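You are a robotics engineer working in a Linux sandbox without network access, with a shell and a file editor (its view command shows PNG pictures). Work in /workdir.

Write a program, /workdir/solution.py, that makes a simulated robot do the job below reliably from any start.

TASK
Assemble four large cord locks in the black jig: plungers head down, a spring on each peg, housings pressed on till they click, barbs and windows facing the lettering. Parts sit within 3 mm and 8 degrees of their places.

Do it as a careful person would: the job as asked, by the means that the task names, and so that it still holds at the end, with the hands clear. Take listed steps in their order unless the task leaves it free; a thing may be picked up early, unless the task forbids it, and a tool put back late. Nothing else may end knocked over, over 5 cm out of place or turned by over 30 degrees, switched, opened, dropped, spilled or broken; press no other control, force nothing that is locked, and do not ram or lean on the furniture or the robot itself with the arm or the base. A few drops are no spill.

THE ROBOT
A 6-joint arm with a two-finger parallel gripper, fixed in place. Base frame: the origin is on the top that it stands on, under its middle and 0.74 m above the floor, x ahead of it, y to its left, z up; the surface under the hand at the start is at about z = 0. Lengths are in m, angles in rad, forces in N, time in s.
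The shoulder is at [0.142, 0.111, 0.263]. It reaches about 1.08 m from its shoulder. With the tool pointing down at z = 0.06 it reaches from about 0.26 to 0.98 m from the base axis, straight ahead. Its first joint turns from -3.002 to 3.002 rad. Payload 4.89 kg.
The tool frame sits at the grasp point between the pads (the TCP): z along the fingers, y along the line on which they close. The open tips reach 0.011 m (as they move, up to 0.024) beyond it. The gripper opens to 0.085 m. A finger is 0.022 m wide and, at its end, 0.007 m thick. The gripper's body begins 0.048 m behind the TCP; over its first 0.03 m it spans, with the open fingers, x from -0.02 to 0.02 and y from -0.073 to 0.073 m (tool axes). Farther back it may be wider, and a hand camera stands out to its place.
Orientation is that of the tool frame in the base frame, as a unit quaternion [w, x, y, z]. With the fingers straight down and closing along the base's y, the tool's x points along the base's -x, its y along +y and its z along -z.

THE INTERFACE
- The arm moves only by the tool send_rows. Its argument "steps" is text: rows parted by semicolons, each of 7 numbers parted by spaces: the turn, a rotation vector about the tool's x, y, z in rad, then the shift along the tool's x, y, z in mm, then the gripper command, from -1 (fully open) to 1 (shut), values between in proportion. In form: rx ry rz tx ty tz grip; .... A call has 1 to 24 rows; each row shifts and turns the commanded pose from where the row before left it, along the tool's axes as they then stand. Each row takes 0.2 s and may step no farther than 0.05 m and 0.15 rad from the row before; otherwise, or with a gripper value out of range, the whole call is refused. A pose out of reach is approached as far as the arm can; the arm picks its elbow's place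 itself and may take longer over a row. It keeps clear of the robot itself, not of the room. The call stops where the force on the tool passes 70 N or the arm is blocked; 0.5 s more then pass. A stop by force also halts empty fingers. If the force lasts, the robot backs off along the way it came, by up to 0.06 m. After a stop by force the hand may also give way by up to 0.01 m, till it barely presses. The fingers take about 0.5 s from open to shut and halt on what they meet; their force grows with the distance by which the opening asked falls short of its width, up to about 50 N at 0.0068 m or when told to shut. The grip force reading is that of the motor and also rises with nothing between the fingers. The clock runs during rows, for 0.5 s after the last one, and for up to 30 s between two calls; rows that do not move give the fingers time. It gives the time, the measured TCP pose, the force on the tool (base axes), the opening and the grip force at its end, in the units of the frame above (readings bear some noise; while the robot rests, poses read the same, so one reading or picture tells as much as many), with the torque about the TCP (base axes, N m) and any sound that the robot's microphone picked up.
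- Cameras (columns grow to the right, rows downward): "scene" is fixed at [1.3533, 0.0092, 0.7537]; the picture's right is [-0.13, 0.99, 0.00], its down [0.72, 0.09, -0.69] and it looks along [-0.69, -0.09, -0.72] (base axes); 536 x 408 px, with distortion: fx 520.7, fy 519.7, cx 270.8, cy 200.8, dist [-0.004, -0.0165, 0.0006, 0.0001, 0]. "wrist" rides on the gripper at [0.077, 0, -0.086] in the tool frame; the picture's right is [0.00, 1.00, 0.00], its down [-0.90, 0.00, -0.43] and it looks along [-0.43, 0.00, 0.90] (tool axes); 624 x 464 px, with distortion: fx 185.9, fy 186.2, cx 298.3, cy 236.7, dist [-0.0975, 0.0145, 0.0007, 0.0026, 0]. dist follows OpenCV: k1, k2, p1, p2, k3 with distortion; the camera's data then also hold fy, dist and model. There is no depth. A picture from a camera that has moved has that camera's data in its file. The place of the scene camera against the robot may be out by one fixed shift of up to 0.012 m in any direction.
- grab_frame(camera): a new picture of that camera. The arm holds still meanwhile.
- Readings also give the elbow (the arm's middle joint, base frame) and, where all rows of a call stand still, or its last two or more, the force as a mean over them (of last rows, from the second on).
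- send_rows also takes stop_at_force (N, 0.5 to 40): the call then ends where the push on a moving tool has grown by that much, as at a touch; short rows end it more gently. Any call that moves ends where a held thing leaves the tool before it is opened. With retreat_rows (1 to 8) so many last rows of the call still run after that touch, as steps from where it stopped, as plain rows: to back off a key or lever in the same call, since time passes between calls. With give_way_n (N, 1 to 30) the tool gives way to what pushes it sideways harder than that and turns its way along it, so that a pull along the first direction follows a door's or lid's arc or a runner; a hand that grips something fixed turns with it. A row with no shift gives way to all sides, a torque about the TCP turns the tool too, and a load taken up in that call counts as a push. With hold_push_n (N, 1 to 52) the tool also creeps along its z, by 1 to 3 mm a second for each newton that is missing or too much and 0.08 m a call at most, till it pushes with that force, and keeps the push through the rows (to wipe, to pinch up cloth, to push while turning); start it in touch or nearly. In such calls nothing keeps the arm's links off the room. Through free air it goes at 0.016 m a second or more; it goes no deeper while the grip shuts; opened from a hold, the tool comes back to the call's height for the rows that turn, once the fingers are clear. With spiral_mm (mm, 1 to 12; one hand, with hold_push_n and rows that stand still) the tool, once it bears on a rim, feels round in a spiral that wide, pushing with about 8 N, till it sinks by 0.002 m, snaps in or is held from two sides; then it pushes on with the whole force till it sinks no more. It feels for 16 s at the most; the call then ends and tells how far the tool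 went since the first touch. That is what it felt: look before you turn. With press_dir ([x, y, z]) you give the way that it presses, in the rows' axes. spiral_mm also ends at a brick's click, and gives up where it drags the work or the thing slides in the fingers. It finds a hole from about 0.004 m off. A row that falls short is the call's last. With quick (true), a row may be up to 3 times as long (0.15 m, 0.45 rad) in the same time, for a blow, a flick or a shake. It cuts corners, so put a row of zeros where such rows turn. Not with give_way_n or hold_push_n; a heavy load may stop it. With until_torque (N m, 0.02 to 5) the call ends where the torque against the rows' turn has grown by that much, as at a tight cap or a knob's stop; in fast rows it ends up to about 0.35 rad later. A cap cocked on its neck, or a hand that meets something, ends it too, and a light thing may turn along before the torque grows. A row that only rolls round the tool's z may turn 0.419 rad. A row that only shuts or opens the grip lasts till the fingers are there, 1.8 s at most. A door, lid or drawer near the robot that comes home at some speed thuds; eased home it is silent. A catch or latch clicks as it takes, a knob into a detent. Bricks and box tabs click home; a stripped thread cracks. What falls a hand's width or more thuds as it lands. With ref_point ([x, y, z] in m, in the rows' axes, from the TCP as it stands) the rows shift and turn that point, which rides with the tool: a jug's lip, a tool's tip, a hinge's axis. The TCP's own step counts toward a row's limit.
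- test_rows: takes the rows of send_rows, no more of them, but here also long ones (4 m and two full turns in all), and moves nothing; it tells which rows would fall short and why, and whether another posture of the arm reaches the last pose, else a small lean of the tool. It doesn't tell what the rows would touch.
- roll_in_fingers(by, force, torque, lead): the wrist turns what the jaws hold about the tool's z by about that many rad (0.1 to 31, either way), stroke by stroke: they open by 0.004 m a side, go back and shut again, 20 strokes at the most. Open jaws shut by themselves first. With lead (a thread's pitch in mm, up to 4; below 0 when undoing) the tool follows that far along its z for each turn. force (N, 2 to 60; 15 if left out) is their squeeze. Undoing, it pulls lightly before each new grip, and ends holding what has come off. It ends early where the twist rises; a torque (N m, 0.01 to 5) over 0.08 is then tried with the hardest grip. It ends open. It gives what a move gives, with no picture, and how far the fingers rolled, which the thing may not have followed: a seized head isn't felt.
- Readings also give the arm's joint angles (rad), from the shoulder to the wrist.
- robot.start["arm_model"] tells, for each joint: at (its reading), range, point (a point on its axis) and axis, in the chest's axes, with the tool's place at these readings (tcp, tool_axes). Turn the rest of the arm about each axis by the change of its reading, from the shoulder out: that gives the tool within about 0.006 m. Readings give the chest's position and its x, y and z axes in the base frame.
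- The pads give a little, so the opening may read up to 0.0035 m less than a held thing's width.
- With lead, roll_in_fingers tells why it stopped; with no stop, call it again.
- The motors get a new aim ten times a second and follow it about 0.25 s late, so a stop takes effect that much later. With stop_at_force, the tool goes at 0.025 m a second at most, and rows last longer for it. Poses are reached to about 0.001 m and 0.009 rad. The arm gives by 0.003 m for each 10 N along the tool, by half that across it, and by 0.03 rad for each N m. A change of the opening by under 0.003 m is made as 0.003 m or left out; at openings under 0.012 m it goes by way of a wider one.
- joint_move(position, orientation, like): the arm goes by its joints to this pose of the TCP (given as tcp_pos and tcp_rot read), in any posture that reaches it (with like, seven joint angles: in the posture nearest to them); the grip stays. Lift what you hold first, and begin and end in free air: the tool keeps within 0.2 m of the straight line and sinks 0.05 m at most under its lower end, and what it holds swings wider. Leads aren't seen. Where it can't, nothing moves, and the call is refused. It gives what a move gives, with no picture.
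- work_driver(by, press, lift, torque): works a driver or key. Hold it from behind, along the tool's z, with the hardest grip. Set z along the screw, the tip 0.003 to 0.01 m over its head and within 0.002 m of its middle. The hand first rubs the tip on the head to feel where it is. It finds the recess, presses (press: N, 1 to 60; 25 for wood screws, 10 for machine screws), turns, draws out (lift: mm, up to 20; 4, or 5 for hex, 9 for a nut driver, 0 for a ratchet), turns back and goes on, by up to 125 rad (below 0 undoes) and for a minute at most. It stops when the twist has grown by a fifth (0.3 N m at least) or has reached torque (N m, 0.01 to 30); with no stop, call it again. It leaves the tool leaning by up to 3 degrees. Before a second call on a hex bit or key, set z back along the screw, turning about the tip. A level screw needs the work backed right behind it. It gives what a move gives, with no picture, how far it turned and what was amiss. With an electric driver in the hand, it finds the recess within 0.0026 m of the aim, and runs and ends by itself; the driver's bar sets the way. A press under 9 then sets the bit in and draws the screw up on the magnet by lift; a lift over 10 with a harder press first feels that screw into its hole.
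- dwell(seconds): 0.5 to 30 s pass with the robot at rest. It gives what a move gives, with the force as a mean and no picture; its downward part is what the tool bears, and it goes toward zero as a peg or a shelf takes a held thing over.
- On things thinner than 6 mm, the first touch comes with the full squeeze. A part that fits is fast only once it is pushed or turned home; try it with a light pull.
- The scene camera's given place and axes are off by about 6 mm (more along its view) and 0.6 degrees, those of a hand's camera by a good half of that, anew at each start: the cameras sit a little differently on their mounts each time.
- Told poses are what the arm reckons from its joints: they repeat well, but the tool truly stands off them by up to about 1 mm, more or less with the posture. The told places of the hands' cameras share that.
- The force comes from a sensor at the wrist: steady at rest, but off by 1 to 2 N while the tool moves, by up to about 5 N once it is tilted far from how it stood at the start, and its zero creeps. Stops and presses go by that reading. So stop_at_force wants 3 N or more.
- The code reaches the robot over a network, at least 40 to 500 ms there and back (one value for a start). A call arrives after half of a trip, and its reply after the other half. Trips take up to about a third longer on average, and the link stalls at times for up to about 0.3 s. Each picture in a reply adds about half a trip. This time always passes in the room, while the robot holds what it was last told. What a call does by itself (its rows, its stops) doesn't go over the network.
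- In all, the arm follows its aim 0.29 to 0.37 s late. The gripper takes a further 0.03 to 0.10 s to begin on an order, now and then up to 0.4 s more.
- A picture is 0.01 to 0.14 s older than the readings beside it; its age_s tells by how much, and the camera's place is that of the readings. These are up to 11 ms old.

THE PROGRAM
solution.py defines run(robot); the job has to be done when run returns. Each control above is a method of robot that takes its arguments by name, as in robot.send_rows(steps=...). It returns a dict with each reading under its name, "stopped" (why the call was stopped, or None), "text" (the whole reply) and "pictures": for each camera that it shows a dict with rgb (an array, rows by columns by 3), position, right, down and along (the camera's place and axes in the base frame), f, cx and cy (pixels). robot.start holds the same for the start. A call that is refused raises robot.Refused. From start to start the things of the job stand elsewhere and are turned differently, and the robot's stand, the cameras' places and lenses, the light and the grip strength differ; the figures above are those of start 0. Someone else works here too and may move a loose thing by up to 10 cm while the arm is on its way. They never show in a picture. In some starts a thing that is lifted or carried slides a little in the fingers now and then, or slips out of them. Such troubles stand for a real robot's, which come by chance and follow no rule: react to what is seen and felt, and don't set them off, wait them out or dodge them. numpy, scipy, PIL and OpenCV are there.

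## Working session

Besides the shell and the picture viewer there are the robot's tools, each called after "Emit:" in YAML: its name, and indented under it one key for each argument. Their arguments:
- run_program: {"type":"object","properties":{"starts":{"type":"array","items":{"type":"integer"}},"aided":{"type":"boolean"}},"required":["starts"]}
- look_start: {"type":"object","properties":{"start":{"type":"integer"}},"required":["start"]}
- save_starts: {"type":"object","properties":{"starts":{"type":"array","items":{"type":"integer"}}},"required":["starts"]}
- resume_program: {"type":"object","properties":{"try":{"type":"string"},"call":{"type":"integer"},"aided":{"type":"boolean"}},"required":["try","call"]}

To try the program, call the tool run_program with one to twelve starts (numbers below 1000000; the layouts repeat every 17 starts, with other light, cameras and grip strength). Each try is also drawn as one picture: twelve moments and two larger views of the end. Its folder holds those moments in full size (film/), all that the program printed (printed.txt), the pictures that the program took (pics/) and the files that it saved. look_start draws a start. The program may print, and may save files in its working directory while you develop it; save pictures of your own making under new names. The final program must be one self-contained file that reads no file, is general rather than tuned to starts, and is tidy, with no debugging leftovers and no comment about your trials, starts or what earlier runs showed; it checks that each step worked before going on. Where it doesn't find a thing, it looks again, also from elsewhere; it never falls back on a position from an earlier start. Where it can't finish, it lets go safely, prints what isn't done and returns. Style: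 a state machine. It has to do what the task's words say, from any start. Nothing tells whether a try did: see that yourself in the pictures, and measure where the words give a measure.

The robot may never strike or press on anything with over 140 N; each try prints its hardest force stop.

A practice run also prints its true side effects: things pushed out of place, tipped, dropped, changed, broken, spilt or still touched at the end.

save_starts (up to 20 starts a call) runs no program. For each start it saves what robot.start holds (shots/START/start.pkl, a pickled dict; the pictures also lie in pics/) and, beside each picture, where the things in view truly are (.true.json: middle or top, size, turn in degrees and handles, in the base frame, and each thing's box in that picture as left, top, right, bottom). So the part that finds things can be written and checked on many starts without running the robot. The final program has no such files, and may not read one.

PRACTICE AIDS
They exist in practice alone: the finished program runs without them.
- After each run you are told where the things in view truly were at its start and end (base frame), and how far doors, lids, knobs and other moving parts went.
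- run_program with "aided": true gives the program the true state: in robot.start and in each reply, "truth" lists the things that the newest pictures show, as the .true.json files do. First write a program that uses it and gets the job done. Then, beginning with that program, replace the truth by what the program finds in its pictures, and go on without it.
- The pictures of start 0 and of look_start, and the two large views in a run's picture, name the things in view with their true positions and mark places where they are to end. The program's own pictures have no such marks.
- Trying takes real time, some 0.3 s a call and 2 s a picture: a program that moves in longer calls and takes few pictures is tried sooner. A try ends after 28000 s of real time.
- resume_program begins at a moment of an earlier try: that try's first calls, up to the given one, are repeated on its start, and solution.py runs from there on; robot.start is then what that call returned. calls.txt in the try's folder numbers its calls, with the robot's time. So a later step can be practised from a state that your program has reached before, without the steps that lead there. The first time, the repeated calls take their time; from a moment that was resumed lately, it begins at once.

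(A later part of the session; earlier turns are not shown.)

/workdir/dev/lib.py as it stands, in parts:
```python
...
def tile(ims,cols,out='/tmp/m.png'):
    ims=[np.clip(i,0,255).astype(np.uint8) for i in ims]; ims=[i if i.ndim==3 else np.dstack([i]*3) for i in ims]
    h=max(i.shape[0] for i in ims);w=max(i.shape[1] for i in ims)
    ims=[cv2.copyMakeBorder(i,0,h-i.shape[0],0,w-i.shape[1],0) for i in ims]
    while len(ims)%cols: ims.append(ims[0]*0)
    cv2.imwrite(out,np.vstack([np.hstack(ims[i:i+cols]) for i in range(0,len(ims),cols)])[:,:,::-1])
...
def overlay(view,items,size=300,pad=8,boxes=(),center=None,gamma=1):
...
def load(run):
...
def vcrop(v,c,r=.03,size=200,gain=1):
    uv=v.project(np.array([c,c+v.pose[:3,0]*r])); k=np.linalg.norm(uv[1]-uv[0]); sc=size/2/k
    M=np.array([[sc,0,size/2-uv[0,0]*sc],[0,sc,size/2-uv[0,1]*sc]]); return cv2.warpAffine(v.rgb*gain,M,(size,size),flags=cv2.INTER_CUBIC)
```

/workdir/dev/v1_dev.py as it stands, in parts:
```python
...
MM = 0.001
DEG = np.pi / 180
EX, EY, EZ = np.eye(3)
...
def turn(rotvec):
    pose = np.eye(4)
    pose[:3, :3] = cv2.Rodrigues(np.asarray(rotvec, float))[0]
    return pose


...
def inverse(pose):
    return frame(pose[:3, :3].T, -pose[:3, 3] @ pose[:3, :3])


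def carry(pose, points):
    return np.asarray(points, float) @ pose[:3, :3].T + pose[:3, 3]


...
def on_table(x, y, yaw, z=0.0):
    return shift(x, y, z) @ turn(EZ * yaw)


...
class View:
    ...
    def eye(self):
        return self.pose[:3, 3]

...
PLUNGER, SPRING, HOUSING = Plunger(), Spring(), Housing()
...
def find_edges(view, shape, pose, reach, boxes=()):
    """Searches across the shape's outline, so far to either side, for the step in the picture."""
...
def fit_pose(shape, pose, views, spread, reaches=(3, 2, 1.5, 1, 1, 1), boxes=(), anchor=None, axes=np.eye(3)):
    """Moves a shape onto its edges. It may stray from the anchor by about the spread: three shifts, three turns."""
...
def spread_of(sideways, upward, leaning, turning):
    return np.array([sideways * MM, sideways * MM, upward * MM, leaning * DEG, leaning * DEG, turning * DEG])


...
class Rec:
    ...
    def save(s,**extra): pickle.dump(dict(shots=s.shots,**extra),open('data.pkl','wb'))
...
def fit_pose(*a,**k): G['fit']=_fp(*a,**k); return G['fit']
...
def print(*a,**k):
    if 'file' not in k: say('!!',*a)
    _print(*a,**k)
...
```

```bash
cd /workdir; cat src/i_*.py src/j_*.py; cat dev/log.py dev/rec.py dev/lib.py
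```

```text
# ---------------------------------------------------------------- handling the parts

OVERHANG = 0.016


class Worker(Scout):
    """Picks parts up, sets them down and fits them."""

    def __init__(self, robot):
        super().__init__(robot)
        self.load = None

    def check_load(self):
        part, grasp = self.load
        if not -2 * MM < self.arm.width - grasp.width < 1.6 * MM:
            raise Setback(f"the {part.shape.name} is not in the fingers as it should be")

    def still_there(self, part):
        view = self.snap()
        seen = fit_pose(part.shape, part.pose, [view], spread_of(3, 0.2, 1, 8), boxes=self.bench.boxes())
        return seen.agreement > 0.25 and np.linalg.norm(seen.place - part.place) < 2.5 * MM

    def pick(self, part, grasp):
        arm, tool = self.arm, grasp.tool(part.pose)
        hover = nudge(tool, np.r_[grasp.away * 0.035, 0, 0, 0])
        arm.set_opening(grasp.opening)
        self.travel(hover)
        if part.shape is not SPRING and not self.still_there(part):
            raise Setback(f"the {part.shape.name} has moved")
        if not arm.settle(hover) or arm.feel(tool, 4, stride=2 * MM) > 1.5 * MM:
            raise Setback("something is in the way of the fingers")
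        level = 0.0
        if underside(tool, grasp.width) < 2 * MM and arm.feel(raised(tool, -2.5 * MM - underside(tool, grasp.opening)), 3):
            level = underside(arm.pose, grasp.opening)
        if underside(tool, grasp.width) < 2 * MM:
            arm.settle(raised(tool, level))
        miss = gap(arm.pose, raised(tool, level))[:3] @ tool[:3, :3]
        grasp.held = shift(miss[0], 0, miss[2]) @ grasp.held
        arm.set_opening(0.0)
        self.load = part, grasp
        self.check_load()
        self.bench.loose.remove(part)
        arm.move(raised(arm.aim, 0.02))

    def carry_to(self, tool):
        self.travel(tool, OVERHANG)
        self.check_load()

    def release(self):
        arm, (_, grasp) = self.arm, self.load
        arm.set_opening(grasp.opening)
        self.load = None
        arm.back_off(EZ, 0.04)

    def set_down(self, target):
        """Lowers the held part till it touches the table, and lets go."""
        arm, (part, grasp) = self.arm, self.load
        tool = grasp.tool(target)
        self.carry_to(raised(tool, 0.035))
        left = arm.feel(raised(tool, 6 * MM), 3, stride=2 * MM)
        if left > 4 * MM:
            self.bench.spots = self.bench.spots[np.linalg.norm(self.bench.spots - target[:3, 3], axis=1) > 0.08]
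            raise Setback("the free spot is taken")
        if not left:
            arm.feel(raised(tool, -5 * MM), 3)
        self.release()
        part.pose = target
        self.bench.loose.append(part)

    def seat(self, target):
        """Lowers the held part into its place, feeling around for it where it stops short."""
        arm, (part, grasp) = self.arm, self.load
        shape, tool = part.shape, grasp.tool(target)
        self.carry_to(raised(tool, shape.entry + 8 * MM))
        for offset in shape.search:
            goal = shift(*self.bench.jig.pose[:3, :2] @ offset * MM) @ tool
            if not arm.settle(raised(goal, shape.entry)):
                raise Setback("stopped above the jig")
            left = arm.feel(raised(goal, -2 * MM), 4, stride=1.25 * MM)
            self.check_load()
            if left - 2 * MM < shape.seat_play:
                self.release()
                return
        raise Setback(f"the {shape.name} does not go in")

    def check_seated(self, part, seat):
        """Measures a plunger or housing in the jig. True if it sits well and faces the lettering."""
        views, boxes = [], self.bench.jig.boxes()
        for leans in part.shape.looks:
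            views += self.views_around(seat, leans)
            seen = fit_pose(part.shape, seat, views, spread_of(2, 2, 8, 8), (4, 3, 2, 1.5, 1, 1), boxes)
            lead = read_marks(seen, views, boxes)
            if lead > 1.2:
                break
        part.pose, part.agreement, miss = seen.pose, seen.agreement, gap(seat, seen.pose)
        return seen.agreement > 0.4 and np.linalg.norm(miss[:3]) < 2.2 * MM and np.linalg.norm(miss[3:]) < 6 * DEG

    def free_hand(self):
        """Gets the hand clear and empty; what it still holds is set down on the table."""
        arm = self.arm
        if self.load and (self.load[0] in self.bench.loose or arm.width < 2 * MM):
            self.release()
        arm.back_off(EZ, max(0.005, TRAVEL_HEIGHT + OVERHANG - underside(arm.aim, arm.opening)))
        if self.load:
            part, grasp = self.load
            part.pose = arm.pose @ grasp.held
            rests = sorted(part.shape.upright() + part.shape.flat(), key=lambda rest: slant(-grasp.tool(rest)[:3, 2]))
            target = self.bench.free_place(part, grasp, rests[0])
            if target is None:
                raise Setback("no free spot")
            self.set_down(target)

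    def touch_top(self, place, height):
        """Feels down with shut fingers. Gives the height at which they meet something, at most 4 mm below the one expected."""
        arm = self.arm
        tool = tool_pose(np.r_[place[:2], height + tip_reach(0)], self.handy_yaw(self.bench.jig.pose))
        arm.set_opening(0.0)
        self.travel(raised(tool, 0.012))
        arm.settle(raised(tool, 8 * MM))
        arm.feel(raised(tool, -4 * MM), 3)
        return underside(arm.pose, 0.0)

    def press(self, housing):
        """Presses on a housing, harder and harder, till it clicks."""
        arm, before = self.arm, self.arm.snaps
        self.touch_top(housing.place, housing.place[2] + HOUSING.half[2])
        for force in (20, 32, 44, 52, 52):
            if arm.snaps == before:
                arm.push(force)
        arm.back_off(EZ, 0.04)
        return arm.snaps > before


# ---------------------------------------------------------------- the job

class State(Enum):
    FIND_JIG = auto()
    CALIBRATE = auto()
    SURVEY = auto()
    CHOOSE = auto()
    INSPECT = auto()
    STAND_UP = auto()
    FIT = auto()
    CHECK = auto()
    PRESS = auto()
    RECOVER = auto()
    FINISH = auto()


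class Job:
    """The state machine. Each state has a method of its name that does its step and gives the next state."""
    ORDER = (PLUNGER, SPRING, HOUSING)
    MOST_SETBACKS, MOST_STEPS, MOST_VAIN_SURVEYS = 30, 500, 4

    def __init__(self, robot):
        self.worker = Worker(robot)
        self.arm, self.bench = self.worker.arm, self.worker.bench
        self.locks = [[] for _ in SLOTS]
        self.clicked = set()
        self.slot, self.part, self.plan = 0, None, None
        self.trouble_places = []
        self.setbacks = self.vain_surveys = 0
        self.bare_pins = set()

    def run(self):
        state = State.FIND_JIG
        for _ in range(self.MOST_STEPS):
            if state is State.FINISH:
                break
            try:
                state = getattr(self, state.name.lower())()
            except (Setback, self.arm.robot.Refused) as setback:
                print(f"{state.name.lower()}: {setback}")
                self.setbacks += 1
                state = State.RECOVER if self.setbacks <= self.MOST_SETBACKS else State.FINISH
        self.finish()

    def find_jig(self):
        arm, worker = self.arm, self.worker
        arm.move(raised(arm.aim, max(0.0, 0.31 - arm.aim[2, 3])))
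        for camera in ("scene", "wrist"):
            if any(worker.spot_jig(guess) for _, guess in jig_candidates(View(arm.picture(camera)))):
                return State.CALIBRATE
        return State.FINISH

    def calibrate(self):
        worker, jig = self.worker, self.bench.jig
        views = worker.overview(wide=False)
        worker.map_obstacles(views)
        close = worker.jig_views()
        worker.calibrate_on(views + close, (10, 8, 6, 4, 3, 2, 1.5))
        for _ in range(2):
            worker.map_table(views)
            worker.calibrate_on(views + close, (3, 2, 1.5, 1, 1))
        if lettering_contrast(jig, close) < 0:
            jig.pose = jig.pose @ turn(EZ * np.pi)
        self.note_springs()
        return State.CHOOSE

    def survey(self):
        self.worker.map_table(self.worker.overview(wide=self.vain_surveys % 2 == 1))
        self.note_springs()
        self.vain_surveys += 1
        return State.CHOOSE

    def note_springs(self):
        for rack in self.bench.racks:
            if rack.shape is SPRING_RACK:
                if rack.pose[:3, 0] @ self.worker.area[:3, 0] < 0:
                    rack.pose = rack.pose @ turn(EZ * np.pi)
                self.bench.loose += [Thing(SPRING, rack.pose @ on_table(x, 0, np.pi / 2, 0.023), merit=0.7)
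                                     for x in PINS if round(x / MM) not in self.bare_pins]

    def choose(self):
        """All plungers come first, then all springs, then all housings."""
        self.slot = min(range(len(SLOTS)), key=lambda slot: len(self.locks[slot]) + (slot in self.clicked))
        lock = self.locks[self.slot]
        if len(lock) == len(self.ORDER):
            return State.FINISH if self.slot in self.clicked else State.PRESS
        shape = self.ORDER[len(lock)]

        def promise(part):
            troubles = sum(np.linalg.norm(part.place - place) < 0.03 for place in self.trouble_places)
            return part.merit - 0.15 * troubles - 0.5 * (part.shape is not shape)

        parts = [part for part in self.bench.loose if part.shape is shape or shape is not SPRING and part.merit < 0.6]
        if not parts:
            return State.SURVEY if self.vain_surveys < self.MOST_VAIN_SURVEYS else State.FINISH
        self.part = max(parts, key=promise)
        self.part.shape = shape
        return State.INSPECT

    def seat_pose(self, shape):
        jig, lock = self.bench.jig, self.locks[self.slot]
        place = lock[0].place if lock else carry(jig.pose, (SLOTS[self.slot], 0, 0))
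        return on_table(*place[:2], heading(jig.pose), shape.seat_height)

    def inspect(self):
        """Looks closely at the chosen part, and plans how to handle it."""
        worker, bench = self.worker, self.bench
        self.trouble_places.append(self.part.place)
        part = self.part = worker.inspect_spring(self.part) if self.part.shape is SPRING else worker.inspect(self.part)
        seat = self.seat_pose(part.shape)
        if is_upright(part):
            part.pose = on_table(*part.place[:2], heading(part.pose), part.place[2])
            seats = [(0.0, seat), (0.0, seat @ turn(EZ * np.pi))] if part.shape is SPRING else [(0.0, seat)]
            self.plan = bench.plan_fitting(part, straight_grasps(part), seats)
            if self.plan:
                return State.FIT
        self.plan = (bench.plan_set_down(part, part.shape.upright(), 1.5 * MM)
                     or bench.plan_set_down(part, part.shape.flat(), -1 * MM))
        if not self.plan:
            raise Setback(f"no room to take the {part.shape.name}")
        return State.STAND_UP

    def stand_up(self):
        grasp, target = self.plan
        self.worker.pick(self.part, grasp)
        self.worker.set_down(target)
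        return State.INSPECT

    def fit(self):
        grasp, target = self.plan
        if self.part.shape is SPRING:
            rack = next(rack for rack in self.bench.racks if rack.shape is SPRING_RACK)
            self.bare_pins.add(round(carry(inverse(rack.pose), self.part.place)[0] / MM))
        self.worker.pick(self.part, grasp)
        snaps = self.arm.snaps
        self.worker.seat(target)
        if self.arm.snaps > snaps and self.part.shape is HOUSING:
            self.clicked.add(self.slot)
        self.part.pose = target
        self.bench.fitted.append(self.part)
        return State.CHECK

    def check(self):
        """Makes sure that the part just fitted sits in its place, the right way round."""
        worker, part, seat = self.worker, self.part, self.seat_pose(self.part.shape)
        if part.shape is SPRING:
            top = worker.touch_top(seat[:3, 3], seat[2, 3] + SPRING.half[2])
            self.arm.back_off(EZ, 0.03)
            seated = abs(top - seat[2, 3] - SPRING.half[2]) < 3 * MM
        else:
            seated = worker.check_seated(part, seat)
        if not seated:
            self.bench.fitted.remove(part)
            self.bench.loose.append(part)
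            raise Setback(f"the {part.shape.name} does not sit as it should")
        self.locks[self.slot].append(part)
        self.vain_surveys = 0
        return State.PRESS if part.shape is HOUSING and self.slot not in self.clicked else State.CHOOSE

    def press(self):
        if not self.worker.press(self.locks[self.slot][-1]):
            raise Setback("the housing does not click")
        self.clicked.add(self.slot)
        return State.CHOOSE

    def recover(self):
        self.worker.free_hand()
        return State.SURVEY

    def finish(self):
        self.worker.free_hand()
        for slot, lock in enumerate(self.locks):
            if slot not in self.clicked:
                missing = ", ".join(shape.name for shape in self.ORDER[len(lock):]) or "the click"
                print(f"Not done: lock {slot + 1} lacks {missing}.")


def run(robot):
    Job(robot).run()
def _wrap(cls,name,before=None,after=None):
    f=getattr(cls,name)
    def g(self,*a,**k):
        if before: before(self,*a,**k)
        r=f(self,*a,**k)
        if after: after(self,r,*a,**k)
        return r
    setattr(cls,name,g)
G={}
def say(*a): print('%4d %4.0f'%(G['R'].calls,G['R'].last['t']),*a,file=G['log'],flush=True)
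def near(kind,p):
    T=[t for t in G['R'].truth or [] if t['name']=='large lock '+kind]
    if not T: return 'no truth'
    t=min(T,key=lambda t:np.linalg.norm(p-t['centre'])); return 'true %s y%d t%d d%s'%(np.round(np.array(t['centre'])*1000).astype(int),t['yaw'],t['tilt'],np.round((t['centre']-p)/MM,1))
def mid(shape,pose): return carry(pose,[0,0,.0016 if shape is PLUNGER else 0])
for n in [s.name.lower() for s in State]:
    _wrap(Job,n,before=lambda j,n=n:(setattr(G['R'],'tag','%s%d'%(n,G['R'].calls)),say('==',n,j.slot,j.part and j.part.shape.name) if n not in('choose','inspect','check') else 0))
_wrap(Job,'calibrate',after=lambda j,r:say('jig',show(j.bench.jig.pose),'mount',show(j.worker.mount.offset),[(p.shape.name[0],round(float(p.merit),2)) for p in j.bench.loose]))
_wrap(Job,'survey',after=lambda j,r:say([(p.shape.name[0],round(float(p.merit),2),*np.round(p.place[:2]/MM).astype(int).tolist()) for p in j.bench.loose]))
_wrap(Scout,'inspect',after=lambda w,p,_:say('insp',p.shape.name,show(p.pose),'%.2f'%p.merit,'lead %.1f'%G['lead'],near(p.shape.name,mid(p.shape,p.pose))))
_rm=read_marks
def read_marks(*a): G['lead']=_rm(*a); return G['lead']
_fp=fit_pose
def fit_pose(*a,**k): G['fit']=_fp(*a,**k); return G['fit']
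def _gr(w,p,g):
    t=g.tool(p.pose); say('pick w%.1f o%.1f'%(g.width/MM,g.opening/MM),'tilt %.0f'%(slant(-t[:3,2])/DEG),'camz %.2f'%t[2,0],'held',show(g.held),'under %.1f'%(underside(t,g.width)/MM))
def _inhand(w,tag):
    p,g=w.load; G['R'].tag='hand_'+tag; v=w.snap(); G['R'].shots[-1].update(held=g.held.copy(),kind=p.shape.name); pose=w.arm.pose@g.held
    say('  ',tag,'w %.1f'%(w.arm.width/MM),show(pose),near(p.shape.name,mid(p.shape,pose)))
_wrap(Worker,'pick',before=_gr,after=lambda w,r,p,g:_inhand(w,'lifted'))
_wrap(Worker,'carry_to',after=lambda w,r,t:_inhand(w,'carried'))
_wrap(Worker,'still_there',after=lambda w,r,p:say('   there',r,'%.2f'%G['fit'].agreement,(G['fit'].place-p.place)/MM))
_wrap(Arm,'feel',after=lambda a,r,goal,*x,**k:say('   feel left %.1f'%(r/MM),'under %.1f'%(underside(a.pose,max(a.opening,round(a.width,3)))/MM),'xy',gap(goal,a.pose)[:2]/MM,'F',a.force,a.reading.get('heard') or '') if r else 0)
_wrap(Arm,'push',after=lambda a,r,f:say('   push',f,'under %.1f'%(underside(a.pose,0)/MM),a.force,a.reading.get('heard')))
_wrap(Arm,'follow',after=lambda a,r,*x,**k:say('   STOP',a.reading['stopped'],[l for l in a.reading['text'].split('\n') if 'reach' in l],'w %.1f'%(a.width/MM),a.reading.get('heard')) if not r and ('stop_at_force' not in k or 'force on the tool chang' not in str(a.reading['stopped'])) else (say('   heard',a.reading['heard']) if a.reading.get('heard') else 0))
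_wrap(Worker,'check_seated',after=lambda w,r,p,seat:say('seated',r,show(inverse(seat)@p.pose),'%.2f'%p.agreement,'lead %.1f'%G['lead'],near(p.shape.name,mid(p.shape,p.pose))))
_print=print
def print(*a,**k):
    if 'file' not in k: say('!!',*a)
    _print(*a,**k)
def run(robot):
    R=G['R']=Rec(robot); G['log']=open('log.txt','w'); job=Job(R); job.MOST_SETBACKS=SETBACKS; t=time.process_time()
    try: job.run()
    finally:
        b=job.bench; print('clicked',len(job.clicked),'setbacks',job.setbacks,'cpu %d'%(time.process_time()-t))
        R.save(mount=job.worker.mount.offset,jig=b.jig and b.jig.pose,area=job.worker.area,walls=[(w.pose,w.half) for w in b.walls],start={k:v for k,v in robot.start.items() if k!='pictures'})
SETBACKS=3


# ---- development recorder
import pickle, time
np.set_printoptions(precision=2,suppress=True,linewidth=170)
def show(p): return '[%s | %s]'%(' '.join('%.1f'%v for v in p[:3,3]/MM),' '.join('%.1f'%v for v in Rotation.from_matrix(p[:3,:3]).as_euler('ZYX',degrees=True)))
class Rec:
    def __init__(s,robot):
        s.r=robot; s.start=robot.start; s.Refused=robot.Refused; s.shots=[]; s.tag=''; s.last=robot.start; s.truth=robot.start.get('truth'); s.calls=0
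    def send_rows(s,**k):
        s.last=s.r.send_rows(**k); s.calls+=1; return s.last
    def grab_frame(s,**k):
        r=s.r.grab_frame(**k); s.truth=r.get('truth'); s.calls+=1
        s.shots.append(dict(name=s.tag,pic=r['pictures'][k['camera']],truth=s.truth,call=s.calls,read={a:b for a,b in s.last.items() if a not in('truth','pictures','text')}))
        return r
    def __getattr__(s,n): return getattr(s.r,n)
    def save(s,**extra): pickle.dump(dict(shots=s.shots,**extra),open('data.pkl','wb'))
import glob,pickle,json,sys,time
for f in sorted(glob.glob('/workdir/src/*.py')): exec(compile(open(f).read(),f,'exec'))
def loadpic(f):
    d=json.load(open(f[:-4]+'.json')); d={k:(np.array(v) if isinstance(v,list) else v) for k,v in d.items()}
    d['rgb']=cv2.imread(f)[:,:,::-1].copy(); return d
def tile(ims,cols,out='/tmp/m.png'):
    ims=[np.clip(i,0,255).astype(np.uint8) for i in ims]; ims=[i if i.ndim==3 else np.dstack([i]*3) for i in ims]
    h=max(i.shape[0] for i in ims);w=max(i.shape[1] for i in ims)
    ims=[cv2.copyMakeBorder(i,0,h-i.shape[0],0,w-i.shape[1],0) for i in ims]
    while len(ims)%cols: ims.append(ims[0]*0)
    cv2.imwrite(out,np.vstack([np.hstack(ims[i:i+cols]) for i in range(0,len(ims),cols)])[:,:,::-1])
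np.set_printoptions(precision=2,suppress=True,linewidth=160)
def he0():
    m=Mount(); x=np.load('/workdir/dev/he0.npy'); m.correct(np.r_[x[3:],x[:3]]); return m
def pv(f,m,op=0.085): return View(pickle.load(open(f,'rb'))['pictures']['wrist'],m,op)
def overlay(view,items,size=300,pad=8,boxes=(),center=None,gamma=1):
    E=[find_edges(view,s,p,0.0015,boxes) for s,p in items]
    uv=np.vstack([view.project(e.points) for e in E]) if center is None else view.project(center)
    if len(uv)==0: return np.zeros((size,size,3),np.uint8)
    lo=np.clip(uv.min(0)-pad,0,None);hi=np.minimum(uv.max(0)+pad,view.rgb.shape[1::-1]);sc=size/max((hi-lo).max(),1)
    M=np.array([[sc,0,-lo[0]*sc],[0,sc,-lo[1]*sc]])
    im=cv2.warpAffine((255*(view.rgb/255)**gamma).astype(np.uint8),M,tuple(np.maximum(((hi-lo)*sc).astype(int),1).tolist()),flags=cv2.INTER_CUBIC)
    for e in E:
        for p,q,w in zip(view.project(e.points),view.project(e.points+e.offset[:,None]*e.outward),e.weight):
            a=tuple(((p-lo)*sc).round().astype(int).tolist());b=tuple(((q-lo)*sc).round().astype(int).tolist())
            if w>.2: cv2.line(im,a,b,(255,0,255),1)
            cv2.circle(im,a,1,(0,255,0) if w>.2 else (255,0,0),-1)
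    return im
def show(p): return '[%s | %s]'%(' '.join('%.2f'%v for v in p[:3,3]/MM),' '.join('%.1f'%v for v in Rotation.from_matrix(p[:3,:3]).as_euler('ZYX',degrees=True)))
STARTS=(0,1,3,6,9,11,13,14,15)
def dataset(s):
    d=pickle.load(open(f'/workdir/runs/008_start{s}/data.pkl','rb')); m=Mount()
    return d,m,{x['name']:View(x['pic'],m,0.085) for x in d['shots']}
def shots(run):
    return {x['name']:x for x in pickle.load(open(glob.glob(f'/workdir/runs/{run}*/data.pkl')[0],'rb'))}
def crop(x,c=(298,290),r=70,sc=4):
    im=x['pic']['rgb'] if isinstance(x,dict) else x
    im=np.asarray(im)[max(c[1]-r,0):c[1]+r,max(c[0]-r,0):c[0]+r]
    return cv2.resize(im,None,fx=sc,fy=sc,interpolation=cv2.INTER_CUBIC)
def drawbox(im,view,box,sc=1,col=(0,255,0),off=(0,0)):
    import itertools
    C=np.array(list(itertools.product((-1,1),repeat=3)))
    for a in C:
        for b in C:
            if np.abs(a-b).sum()==2 and tuple(a)<tuple(b):
                uv=view.project(carry(box.pose,np.linspace(a,b,12)*box.half)); uv=uv[uv[:,0]>-900]
                if len(uv)>1: cv2.polylines(im,[(((uv-off)+.5)*sc).astype(np.int32)],False,col,1)
def truthparts(d):
    out=[]
    for t in d['truth']:
        if t['name']=='large lock plunger' and t['tilt']==0: out.append((PLUNGER,on_table(*t['centre'][:2],t['yaw']*DEG,.01075)))
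        if t['name']=='large lock housing' and t['tilt']==90 and t['centre'][2]<.0075: out.append((HOUSING,on_table(*t['centre'][:2],t['yaw']*DEG,.007)@turn(EX*np.pi/2)))
    return out
def calibrated(s):
    import os
    d,m,V=dataset(s); f=f'/workdir/dev/cal{s}.pkl'
    if os.path.exists(f): m.offset,jig=pickle.load(open(f,'rb')); return d,m,V,jig
    cv=[V[k] for k in ('c0','c1','c2','c3','c4','c5')]
    plan=Plan(d['jig'],(-.17,-.08),(.17,.08),2*MM)
    sc,p=find_block(JIG,plan,cv[:3],heading(d['jig'])+np.arange(-8,9,2)*DEG)
    things=[[JIG,p,spread_of(10,.2,.05,5)]]
    calibrate(m,things,cv+[V['s1'],V['s2']],(8,6,4,3,2,1.5,1.5,1,1))
    things+=[[sh,p,spread_of(3,.2,1,5)] for sh,p in truthparts(d)]
    calibrate(m,things,list(V.values()),(3,2,1.5,1,1,1))
    pickle.dump((m.offset,things[0][1]),open(f,'wb')); return d,m,V,things[0][1]
def load(run):
    d=pickle.load(open(glob.glob(f'/workdir/runs/{run}/data.pkl')[0],'rb')); m=Mount(); m.offset=d['mount']
    if glob.glob(f'/workdir/runs/{run}/cal.pkl'): m.offset,d['jig']=pickle.load(open(f'/workdir/runs/{run}/cal.pkl','rb'))
    for x in d['shots']: x['view']=View(x['pic'],m,x['read']['gripper_width'])
    d['m']=m; T={}
    for x in d['shots']:
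        if x['name'] in('high','over','jig'):
            for t in x['truth'] or []: T[(t['name'],tuple(t['centre']))]=t
    d['truth']=list(T.values()); return d
def vs(d,*names): return [x['view'] for x in d['shots'] if x['name'] in names]
class FakeRobot:
    def __init__(s,d): s.start=d['start']
def scout(d):
    sc=Scout(FakeRobot(d)); sc.mount=d['m']; sc.area=d['area']; sc.bench.jig=Thing(JIG,d['jig'])
    sc.bench.walls=[Box(p,-h,h) for p,h in d['walls']]; return sc
def judge(th,truth):
    T=[t for t in truth if t['name'] in('large lock plunger','large lock housing')]
    t=min(T,key=lambda t:np.linalg.norm(th.place-t['centre'])); c=carry(th.pose,[0,0,.0016 if th.shape is PLUNGER else 0])
    tilt=np.degrees(np.arccos(np.clip(th.pose[2,2],-1,1)))
    ok=th.shape.name in t['name'] and np.linalg.norm(c-t['centre'])<.0025 and min(abs(tilt-t['tilt']),abs(180-tilt-t['tilt']) if th.shape is HOUSING else 99)<7
    return ok,'%s %.2f(%.2f) d%s tilt %.0f/%d %s'%(th.shape.name[0].upper(),th.merit,th.agreement,np.round((c-t['centre'])/MM,1),tilt,t['tilt'],t['name'][11]),np.linalg.norm(c-t['centre'])
def vcrop(v,c,r=.03,size=200,gain=1):
    uv=v.project(np.array([c,c+v.pose[:3,0]*r])); k=np.linalg.norm(uv[1]-uv[0]); sc=size/2/k
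    M=np.array([[sc,0,size/2-uv[0,0]*sc],[0,sc,size/2-uv[0,1]*sc]]); return cv2.warpAffine(v.rgb*gain,M,(size,size),flags=cv2.INTER_CUBIC)
```

```bash
cd /workdir; ls runs; ls runs/020_start0; grep -c . runs/020_start0/log.txt; grep -E "insp|==|seated" runs/020_start0/log.txt | cut -c1-170 | head -90; tail -5 runs/020_start0/calls.txt | cut -c1-200; grep -c grab_frame runs/020_start0/calls.txt
```

```text
002_start1
003_start0
004_start0
005_start0
006_start0
007_start0
008_start0
008_start1
008_start11
008_start13
008_start14
008_start15
008_start3
008_start6
008_start9
009_start0
010_start0
011_start0
012_start0
013_start0
014_start0
015_start0
016_start0
017_start0
017_start20
018_start3
019_start11
019_start13
019_start3
019_start6
019_start7
019_start9
020_start0
calls.txt
data.pkl
film
film.png
log.txt
pics
printed.txt
solution.py
279
   0    0 == find_jig 0 None
   6    9 == calibrate 0 None
  43   93 insp plunger [741.4 -105.0 10.6 | 2.3 -0.1 -0.2] 0.71 lead 2.6 true [ 741 -105   12] y2 t0 d[-0.4  0.  -0.2]
  43   93 == fit 0 plunger
  80  158 seated True [0.4 -0.1 -0.1 | -0.3 0.1 -1.0] 0.71 lead 2.9 true [ 830 -144   28] y180 t0 d[ 0.2 -0.1 -0.3]
  86  168 insp plunger [850.8 -180.0 10.7 | -144.6 -0.1 -0.1] 0.66 lead 2.4 true [ 851 -180   12] y-144 t0 d[ 0.2  0.  -0.3]
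  86  168 == stand_up 1 plunger
 110  218 insp plunger [566.5 -199.2 10.5 | 119.7 -0.1 -0.3] 0.71 lead 2.6 true [ 566 -199   12] y120 t0 d[-0.5  0.2 -0.1]
 110  218 == fit 1 plunger
 141  274 seated True [0.9 -0.5 -0.3 | -0.2 -0.1 -2.3] 0.72 lead 2.8 true [ 777 -144   28] y180 t0 d[-0.3 -0.4 -0.1]
 149  293 insp plunger [943.4 -120.2 10.7 | -124.7 0.0 0.7] 0.73 lead 1.5 true [ 943 -121   12] y-125 t0 d[-0.3 -0.8 -0.3]
 149  293 == fit 2 plunger
 178  340 seated True [0.6 0.1 -0.3 | 0.1 0.1 0.7] 0.71 lead 2.5 true [ 726 -144   28] y-180 t0 d[ 0.4  0.2 -0. ]
 184  349 insp plunger [865.7 27.4 10.6 | -42.1 -0.1 -0.5] 0.73 lead 2.4 true [866  27  12] y-42 t0 d[ 0.3 -0.4 -0.2]
 184  349 == fit 3 plunger
 210  395 seated True [0.5 -0.1 -0.4 | -0.0 -0.3 0.9] 0.72 lead 2.9 true [ 674 -144   28] y-180 t0 d[0.3 0.  0. ]
 216  402 == fit 0 spring
 250  459 == fit 1 spring
 286  519 == fit 2 spring
 313  564 == fit 3 spring
 345  624 insp housing [923.8 -181.3 6.7 | -147.3 0.0 90.3] 0.83 lead 1.5 true [ 924 -182    7] y-148 t90 d[ 0.2 -0.7  0.3]
 345  624 == stand_up 0 housing
 378  688 insp housing [902.4 52.8 14.4 | 180.0 0.2 -7.9] 0.74 lead 1.6 true [902  52  14] y-180 t0 d[-0.4 -0.8 -0.4]
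 378  688 == stand_up 0 housing
 400  728 insp housing [901.0 51.6 14.5 | 140.1 0.3 -7.0] 0.72 lead 2.4 true [900  51  14] y140 t0 d[-1.  -0.6 -0.5]
 400  728 == stand_up 0 housing
 429  787 insp housing [900.3 52.1 14.5 | 120.2 1.8 -7.6] 0.69 lead 1.3 true [900  51  14] y120 t0 d[-0.3 -1.1 -0.5]
 429  787 == stand_up 0 housing
 451  826 insp housing [900.2 53.8 14.7 | 99.4 3.1 -7.1] 0.71 lead 1.3 true [900  53  14] y100 t0 d[-0.2 -0.8 -0.7]
 451  826 == stand_up 0 housing
 479  883 insp housing [899.9 53.8 14.3 | 100.0 -1.6 -7.2] 0.71 lead 2.2 true [899  54  14] y100 t0 d[-0.9  0.2 -0.3]
 479  883 == stand_up 0 housing
 501  922 insp housing [900.2 52.8 14.7 | 99.3 3.2 -7.4] 0.70 lead 1.6 true [899  52  14] y100 t0 d[-1.2 -0.8 -0.7]
 501  922 == stand_up 0 housing
 529  979 insp housing [900.4 53.9 13.9 | 102.0 -0.1 -0.6] 0.73 lead 0.2 true [900  53  14] y100 t0 d[-0.4 -0.9  0.1]
 529  979 == fit 0 housing
 553 1020 seated True [-0.3 -0.2 0.6 | -0.4 0.1 -2.5] 0.62 lead 2.3 true [ 830 -144   38] y-180 t0 d[-0.1 -0.4 -0.6]
 553 1020 == press 0 housing
 568 1049 insp housing [769.0 43.7 6.8 | 9.2 0.0 90.4] 0.81 lead 1.9 true [769  43   7] y9 t90 d[-0.  -0.7  0.2]
 568 1049 == stand_up 1 housing
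 602 1114 insp housing [818.8 74.2 13.7 | 59.0 0.2 0.4] 0.75 lead 0.2 true [819  74  14] y60 t0 d[ 0.2 -0.2  0.3]
 602 1114 == fit 1 housing
 631 1167 seated True [-0.5 -0.4 0.3 | 0.2 0.3 -5.4] 0.63 lead 2.8 true [ 778 -144   38] y-180 t0 d[ 0.2 -0.8 -0.3]
 631 1167 == press 1 housing
 654 1210 insp housing [510.0 -12.3 6.7 | -40.1 0.1 90.4] 0.79 lead 0.1 true [510 -13   7] y140 t90 d[ 0.  -0.7  0.3]
 654 1210 == stand_up 2 housing
 681 1263 insp housing [565.8 10.7 6.7 | -159.9 -0.2 89.6] 0.81 lead 2.0 true [566  10   7] y-160 t90 d[ 0.2 -0.7  0.3]
 681 1263 == stand_up 2 housing
 711 1321 insp housing [566.7 11.3 13.9 | -60.3 0.1 -179.2] 0.73 lead 0.1 true [566  11  14] y120 t0 d[-0.7 -0.3  0.1]
 711 1321 == stand_up 2 housing
 742 1385 insp housing [566.5 11.2 6.8 | 159.8 -0.2 -90.3] 0.79 lead 5.9 true [566  11   7] y160 t90 d[-0.5 -0.2  0.2]
 742 1385 == stand_up 2 housing
 771 1441 insp housing [566.1 11.6 14.4 | -140.4 -0.3 -8.5] 0.73 lead 1.8 true [567  11  14] y-140 t0 d[ 0.9 -0.6 -0.4]
 771 1441 == stand_up 2 housing
 795 1486 insp housing [565.7 8.3 14.5 | 160.5 -1.5 -7.1] 0.68 lead 1.2 true [565   7  14] y161 t0 d[-0.7 -1.3 -0.5]
 795 1486 == stand_up 2 housing
 825 1542 insp housing [564.3 9.4 13.7 | -60.1 0.1 -179.2] 0.72 lead 0.1 true [564   9  14] y120 t0 d[-0.3 -0.4  0.3]
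 825 1542 == stand_up 2 housing
 856 1605 insp housing [566.5 10.8 6.8 | 160.1 -0.1 -90.4] 0.79 lead 5.1 true [566  10   7] y160 t90 d[-0.5 -0.8  0.2]
 856 1605 == stand_up 2 housing
 884 1659 insp housing [566.3 11.4 14.4 | -140.3 -0.5 -7.7] 0.73 lead 1.5 true [567  11  14] y-140 t0 d[ 0.7 -0.4 -0.4]
 884 1659 == stand_up 2 housing
 907 1702 insp housing [565.8 9.5 14.4 | 160.1 0.0 -6.9] 0.69 lead 2.4 true [565   9  14] y160 t0 d[-0.8 -0.5 -0.4]
 907 1702 == stand_up 2 housing
 935 1755 insp housing [564.4 9.9 13.8 | -59.9 -0.0 -179.3] 0.71 lead 0.5 true [564   9  14] y120 t0 d[-0.4 -0.9  0.2]
 935 1755 == stand_up 2 housing
 968 1821 insp housing [566.3 10.3 6.6 | 160.2 0.0 -90.0] 0.79 lead 5.9 true [566  10   7] y160 t90 d[-0.3 -0.3  0.4]
 968 1821 == stand_up 2 housing
 994 1872 insp housing [565.9 11.8 14.3 | -140.3 -0.1 -9.0] 0.72 lead 2.1 true [566  11  14] y-140 t0 d[ 0.1 -0.8 -0.3]
 994 1872 == stand_up 2 housing
1021 1924 insp housing [565.4 8.3 13.7 | 160.8 -0.0 -0.8] 0.69 lead 0.2 true [565   7  14] y160 t0 d[-0.4 -1.3  0.3]
1021 1924 == fit 2 housing
1047 1968 seated True [-0.3 -0.4 0.5 | -1.4 0.5 0.3] 0.61 lead 2.3 true [ 726 -144   38] y180 t0 d[ 0.  -0.2 -0.5]
1047 1968 == press 2 housing
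1065 2000 insp housing [693.9 0.8 6.7 | -161.0 -0.0 89.5] 0.82 lead 2.0 true [694   0   7] y-161 t90 d[ 0.1 -0.8  0.3]
1065 2000 == stand_up 3 housing
1097 2062 insp housing [692.9 53.5 13.8 | 139.9 -0.0 -0.9] 0.72 lead 1.0 true [692  53  14] y140 t0 d[-0.9 -0.5  0.2]
1097 2062 == fit 3 housing
1119 2100 seated True [-0.3 -0.4 0.5 | -1.7 -0.2 -0.9] 0.61 lead 2.3 true [ 674 -144   38] y-180 t0 d[ 0.1 -0.4 -0.5]
1119 2100 == press 3 housing
1126 2114 == finish 0 housing
1124 2111.2 s send_rows
1125 2112.4 s send_rows
1126 2113.6 s send_rows
1127 2114.7 s send_rows
1128 2115.9 s send_rows
270
```

```bash
cd /workdir; cat > dev/t_stand.py <<'E'
exec(open('/workdir/dev/lib.py').read())
d=load('020_start0')
import collections
names=collections.OrderedDict()
for x in d['shots']: names.setdefault(x['name'],[]).append(x)
print([(k,len(v)) for k,v in names.items() if k.startswith('inspect')])
ims=[]
for k in sys.argv[1:]:
    S=names[k]
    T=[t for t in S[-1]['truth'] if t['name']=='large lock housing' and t['tilt']==0 and t['centre'][2]<.02]
    t=T[0]; print(t)
    for x in S[:6]: ims.append(vcrop(x['view'],np.array(t['centre']),.028,300))
    while len(ims)%5: ims.append(ims[0]*0)
tile(ims,5)
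E
python dev/t_stand.py
```

```text
[('inspect37', 3), ('inspect80', 3), ('inspect102', 3), ('inspect141', 3), ('inspect178', 3), ('inspect210', 3), ('inspect243', 3), ('inspect279', 3), ('inspect306', 3), ('inspect338', 3), ('inspect367', 5), ('inspect393', 3), ('inspect416', 5), ('inspect444', 3), ('inspect466', 5), ('inspect494', 3), ('inspect516', 5), ('inspect561', 3), ('inspect590', 5), ('inspect643', 5), ('inspect673', 3), ('inspect700', 5), ('inspect734', 3), ('inspect763', 3), ('inspect788', 3), ('inspect814', 5), ('inspect848', 3), ('inspect876', 3), ('inspect900', 3), ('inspect924', 5), ('inspect960', 3), ('inspect986', 3), ('inspect1010', 5), ('inspect1058', 3), ('inspect1086', 5)]Traceback (most recent call last):
  File "/workdir/dev/t_stand.py", line 14, in <module>
    tile(ims,5)
    ~~~~^^^^^^^
  File "<string>", line 8, in tile
ValueError: max() iterable argument is empty
```

```bash
cd /workdir; python dev/t_stand.py inspect367 inspect590 inspect700 inspect814 | tail -4 | cut -c1-250
```

```text
{'name': 'large lock housing', 'centre': [0.902, 0.052, 0.014], 'size': [0.043, 0.014, 0.028], 'yaw': -180.0, 'tilt': 0, 'foot_top_z': [0.0, 0.028]}
{'name': 'large lock housing', 'centre': [0.819, 0.074, 0.014], 'size': [0.043, 0.014, 0.028], 'yaw': 60.0, 'tilt': 0, 'foot_top_z': [0.0, 0.028]}
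{'name': 'large lock housing', 'centre': [0.566, 0.011, 0.014], 'size': [0.043, 0.014, 0.028], 'yaw': 120.0, 'tilt': 0, 'foot_top_z': [0.0, 0.028]}
{'name': 'large lock housing', 'centre': [0.564, 0.009, 0.014], 'size': [0.043, 0.014, 0.028], 'yaw': 120.0, 'tilt': 0, 'foot_top_z': [0.0, 0.028]}
```

View /tmp/m.png

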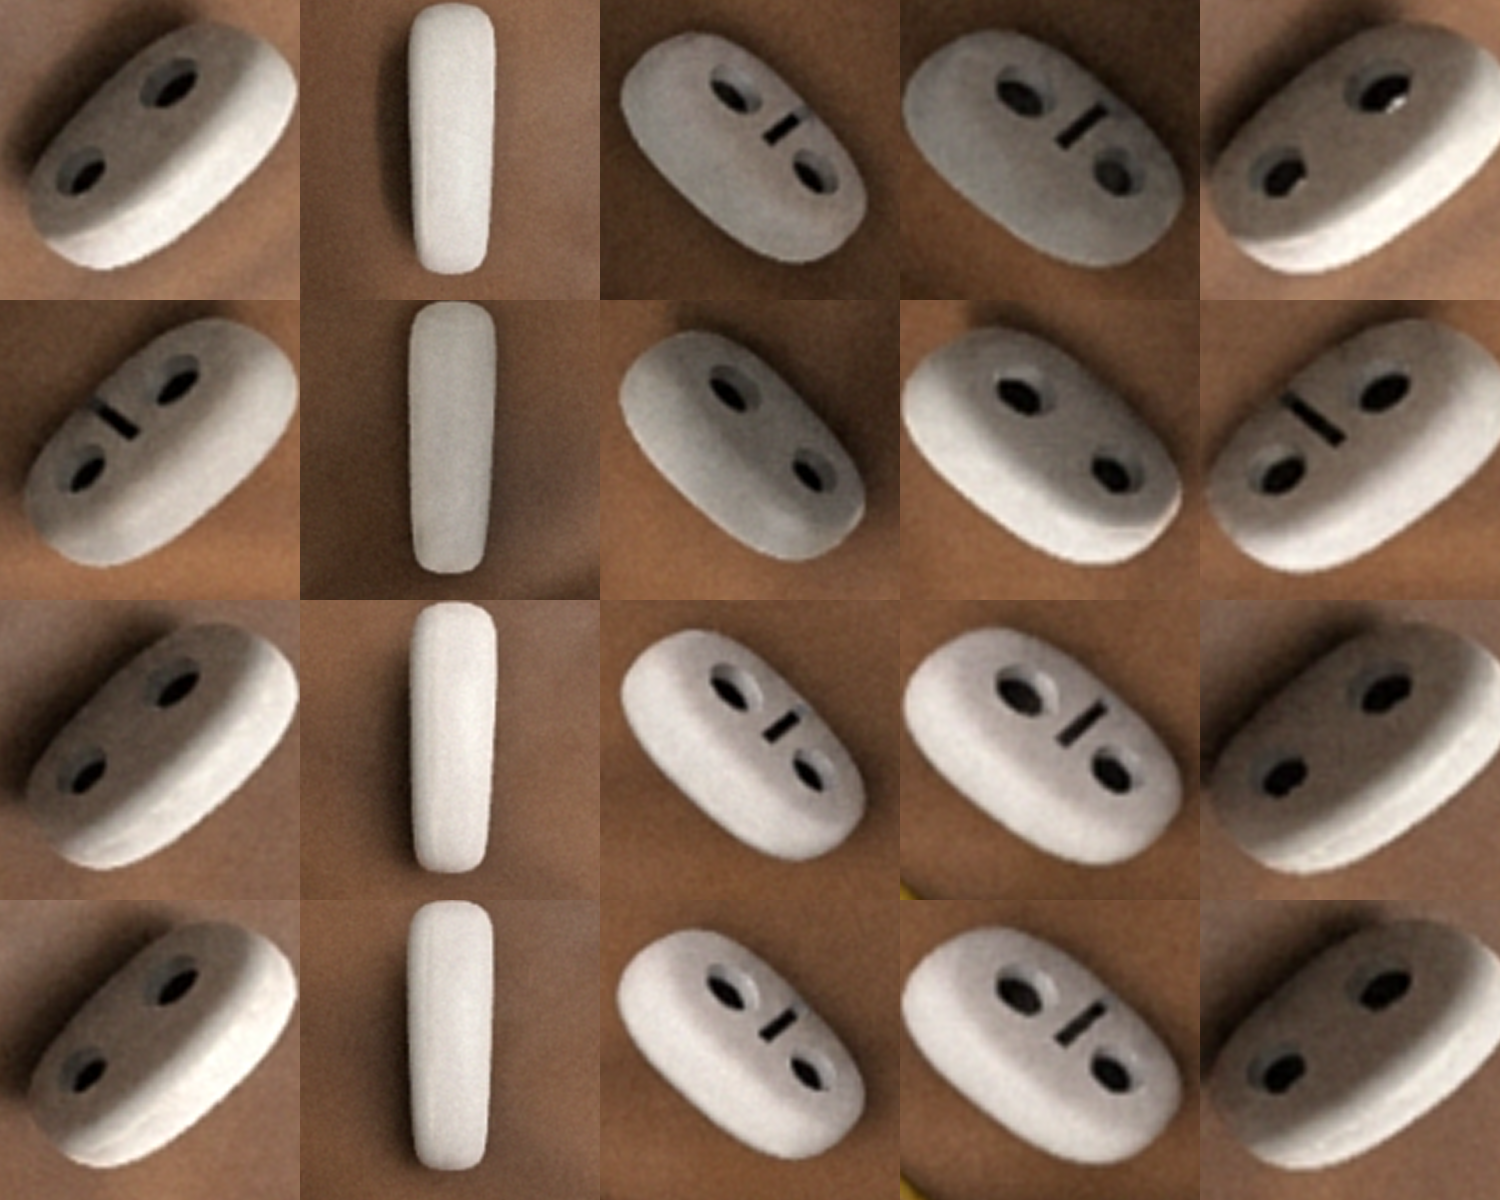

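```bash
cd /workdir; cat > dev/t_shape.py <<'E'
exec(open('/workdir/dev/lib.py').read())
d=load('020_start0')
import collections
names=collections.OrderedDict()
for x in d['shots']: names.setdefault(x['name'],[]).append(x)
sets=[]
for k,S in names.items():
    if not k.startswith('inspect') or int(k[7:])<330: continue
    v=S[1]['view']; T=[t for t in S[-1]['truth'] if t['name']=='large lock housing' and t['centre'][2]<.02]
    t=min(T,key=lambda t:np.linalg.norm(np.array(t['centre'])[:2]-v.eye[:2]))
    p=on_table(*t['centre'][:2],t['yaw']*DEG,t['centre'][2])
    if t['tilt']==90: p=p@turn(EX*np.pi/2)
    V=[x['view'] for x in S]
    th=fit_pose(HOUSING,p,V,spread_of(2,.1,.1,3))
    sets.append((th.pose,V,t['tilt']))
pickle.dump([(p,[(x.told) for x in V],t) for p,V,t in sets],open('/tmp/sets.pkl','wb'))
rows=[];ims=[]
for p,V,t in sets:
    for v in V:
        e=find_edges(v,HOUSING,p,2*MM); P=carry(inverse(p),e.points); N=e.outward@p[:3,:3]
        out=np.hypot(np.abs(P[:,0])-.009,P[:,2])>.005
        k=out&(e.weight>.5); rows.append(np.c_[N[k],((P*N).sum(1)+e.offset)[k]/MM,e.offset[k]/MM,np.full(k.sum(),t)])
R=np.vstack(rows); np.save('/tmp/sup.npy',R); print(R.shape)
for i in (1,9,10):
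    p,V,t=sets[i]
    ims+=[overlay(v,[(HOUSING,p)],size=330) for v in V[:3]]
tile(ims,3)
from scipy.optimize import least_squares
N=np.abs(R[:,:3])+1e-9; h=R[:,3]
def nrm(a,b,p): return (a**p+b**p)**(1/p)
def m1(x): return nrm(nrm(N[:,0]*x[0],N[:,2]*x[2],x[3]/(x[3]-1)),N[:,1]*x[1],x[4]/(x[4]-1))
def m2(x): return nrm(N[:,0]*(x[0]-x[4]),N[:,2]*(x[2]-x[4]),x[3]/(x[3]-1))+N[:,1]*(x[1]-x[5])+np.sqrt((N[:,0]**2+N[:,2]**2)*x[4]**2+(N[:,1]*x[5])**2)
for m,x in((m1,[21.5,7,14,2.6,3.2]),(m2,[21.5,7,14,2.6,4,4])):
    r=least_squares(lambda x:m(x)-h,x,loss='cauchy',f_scale=.3); print(r.x,r.cost,np.median(np.abs(r.fun)))
    for t in (0,90):
        k=R[:,5]==t
        print(t,[ '%.2f'%np.median(-r.fun[k&(N[:,1]>a)&(N[:,1]<a+.125)]) for a in np.arange(8)/8 if (k&(N[:,1]>a)&(N[:,1]<a+.125)).sum()>5])
E
python dev/t_shape.py
```

```text
(6095, 6)
[21.4   7.41 13.68  2.53  4.23] 138.61380445143692 0.17180843701806126
0 ['0.07', '-0.05', '-0.08', '-0.10', '-0.16', '-0.03', '0.33', '-0.03']
90 ['0.10', '0.01', '-0.07', '0.09', '0.12', '-0.19', '-0.25']
[21.56  6.49 13.95  2.63  3.06  6.46] 128.8562258974605 0.1492217402088123
0 ['-0.02', '0.02', '0.02', '-0.03', '-0.12', '-0.03', '0.26', '-0.08']
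90 ['0.00', '-0.00', '0.02', '0.14', '0.17', '-0.23', '-0.34']
```

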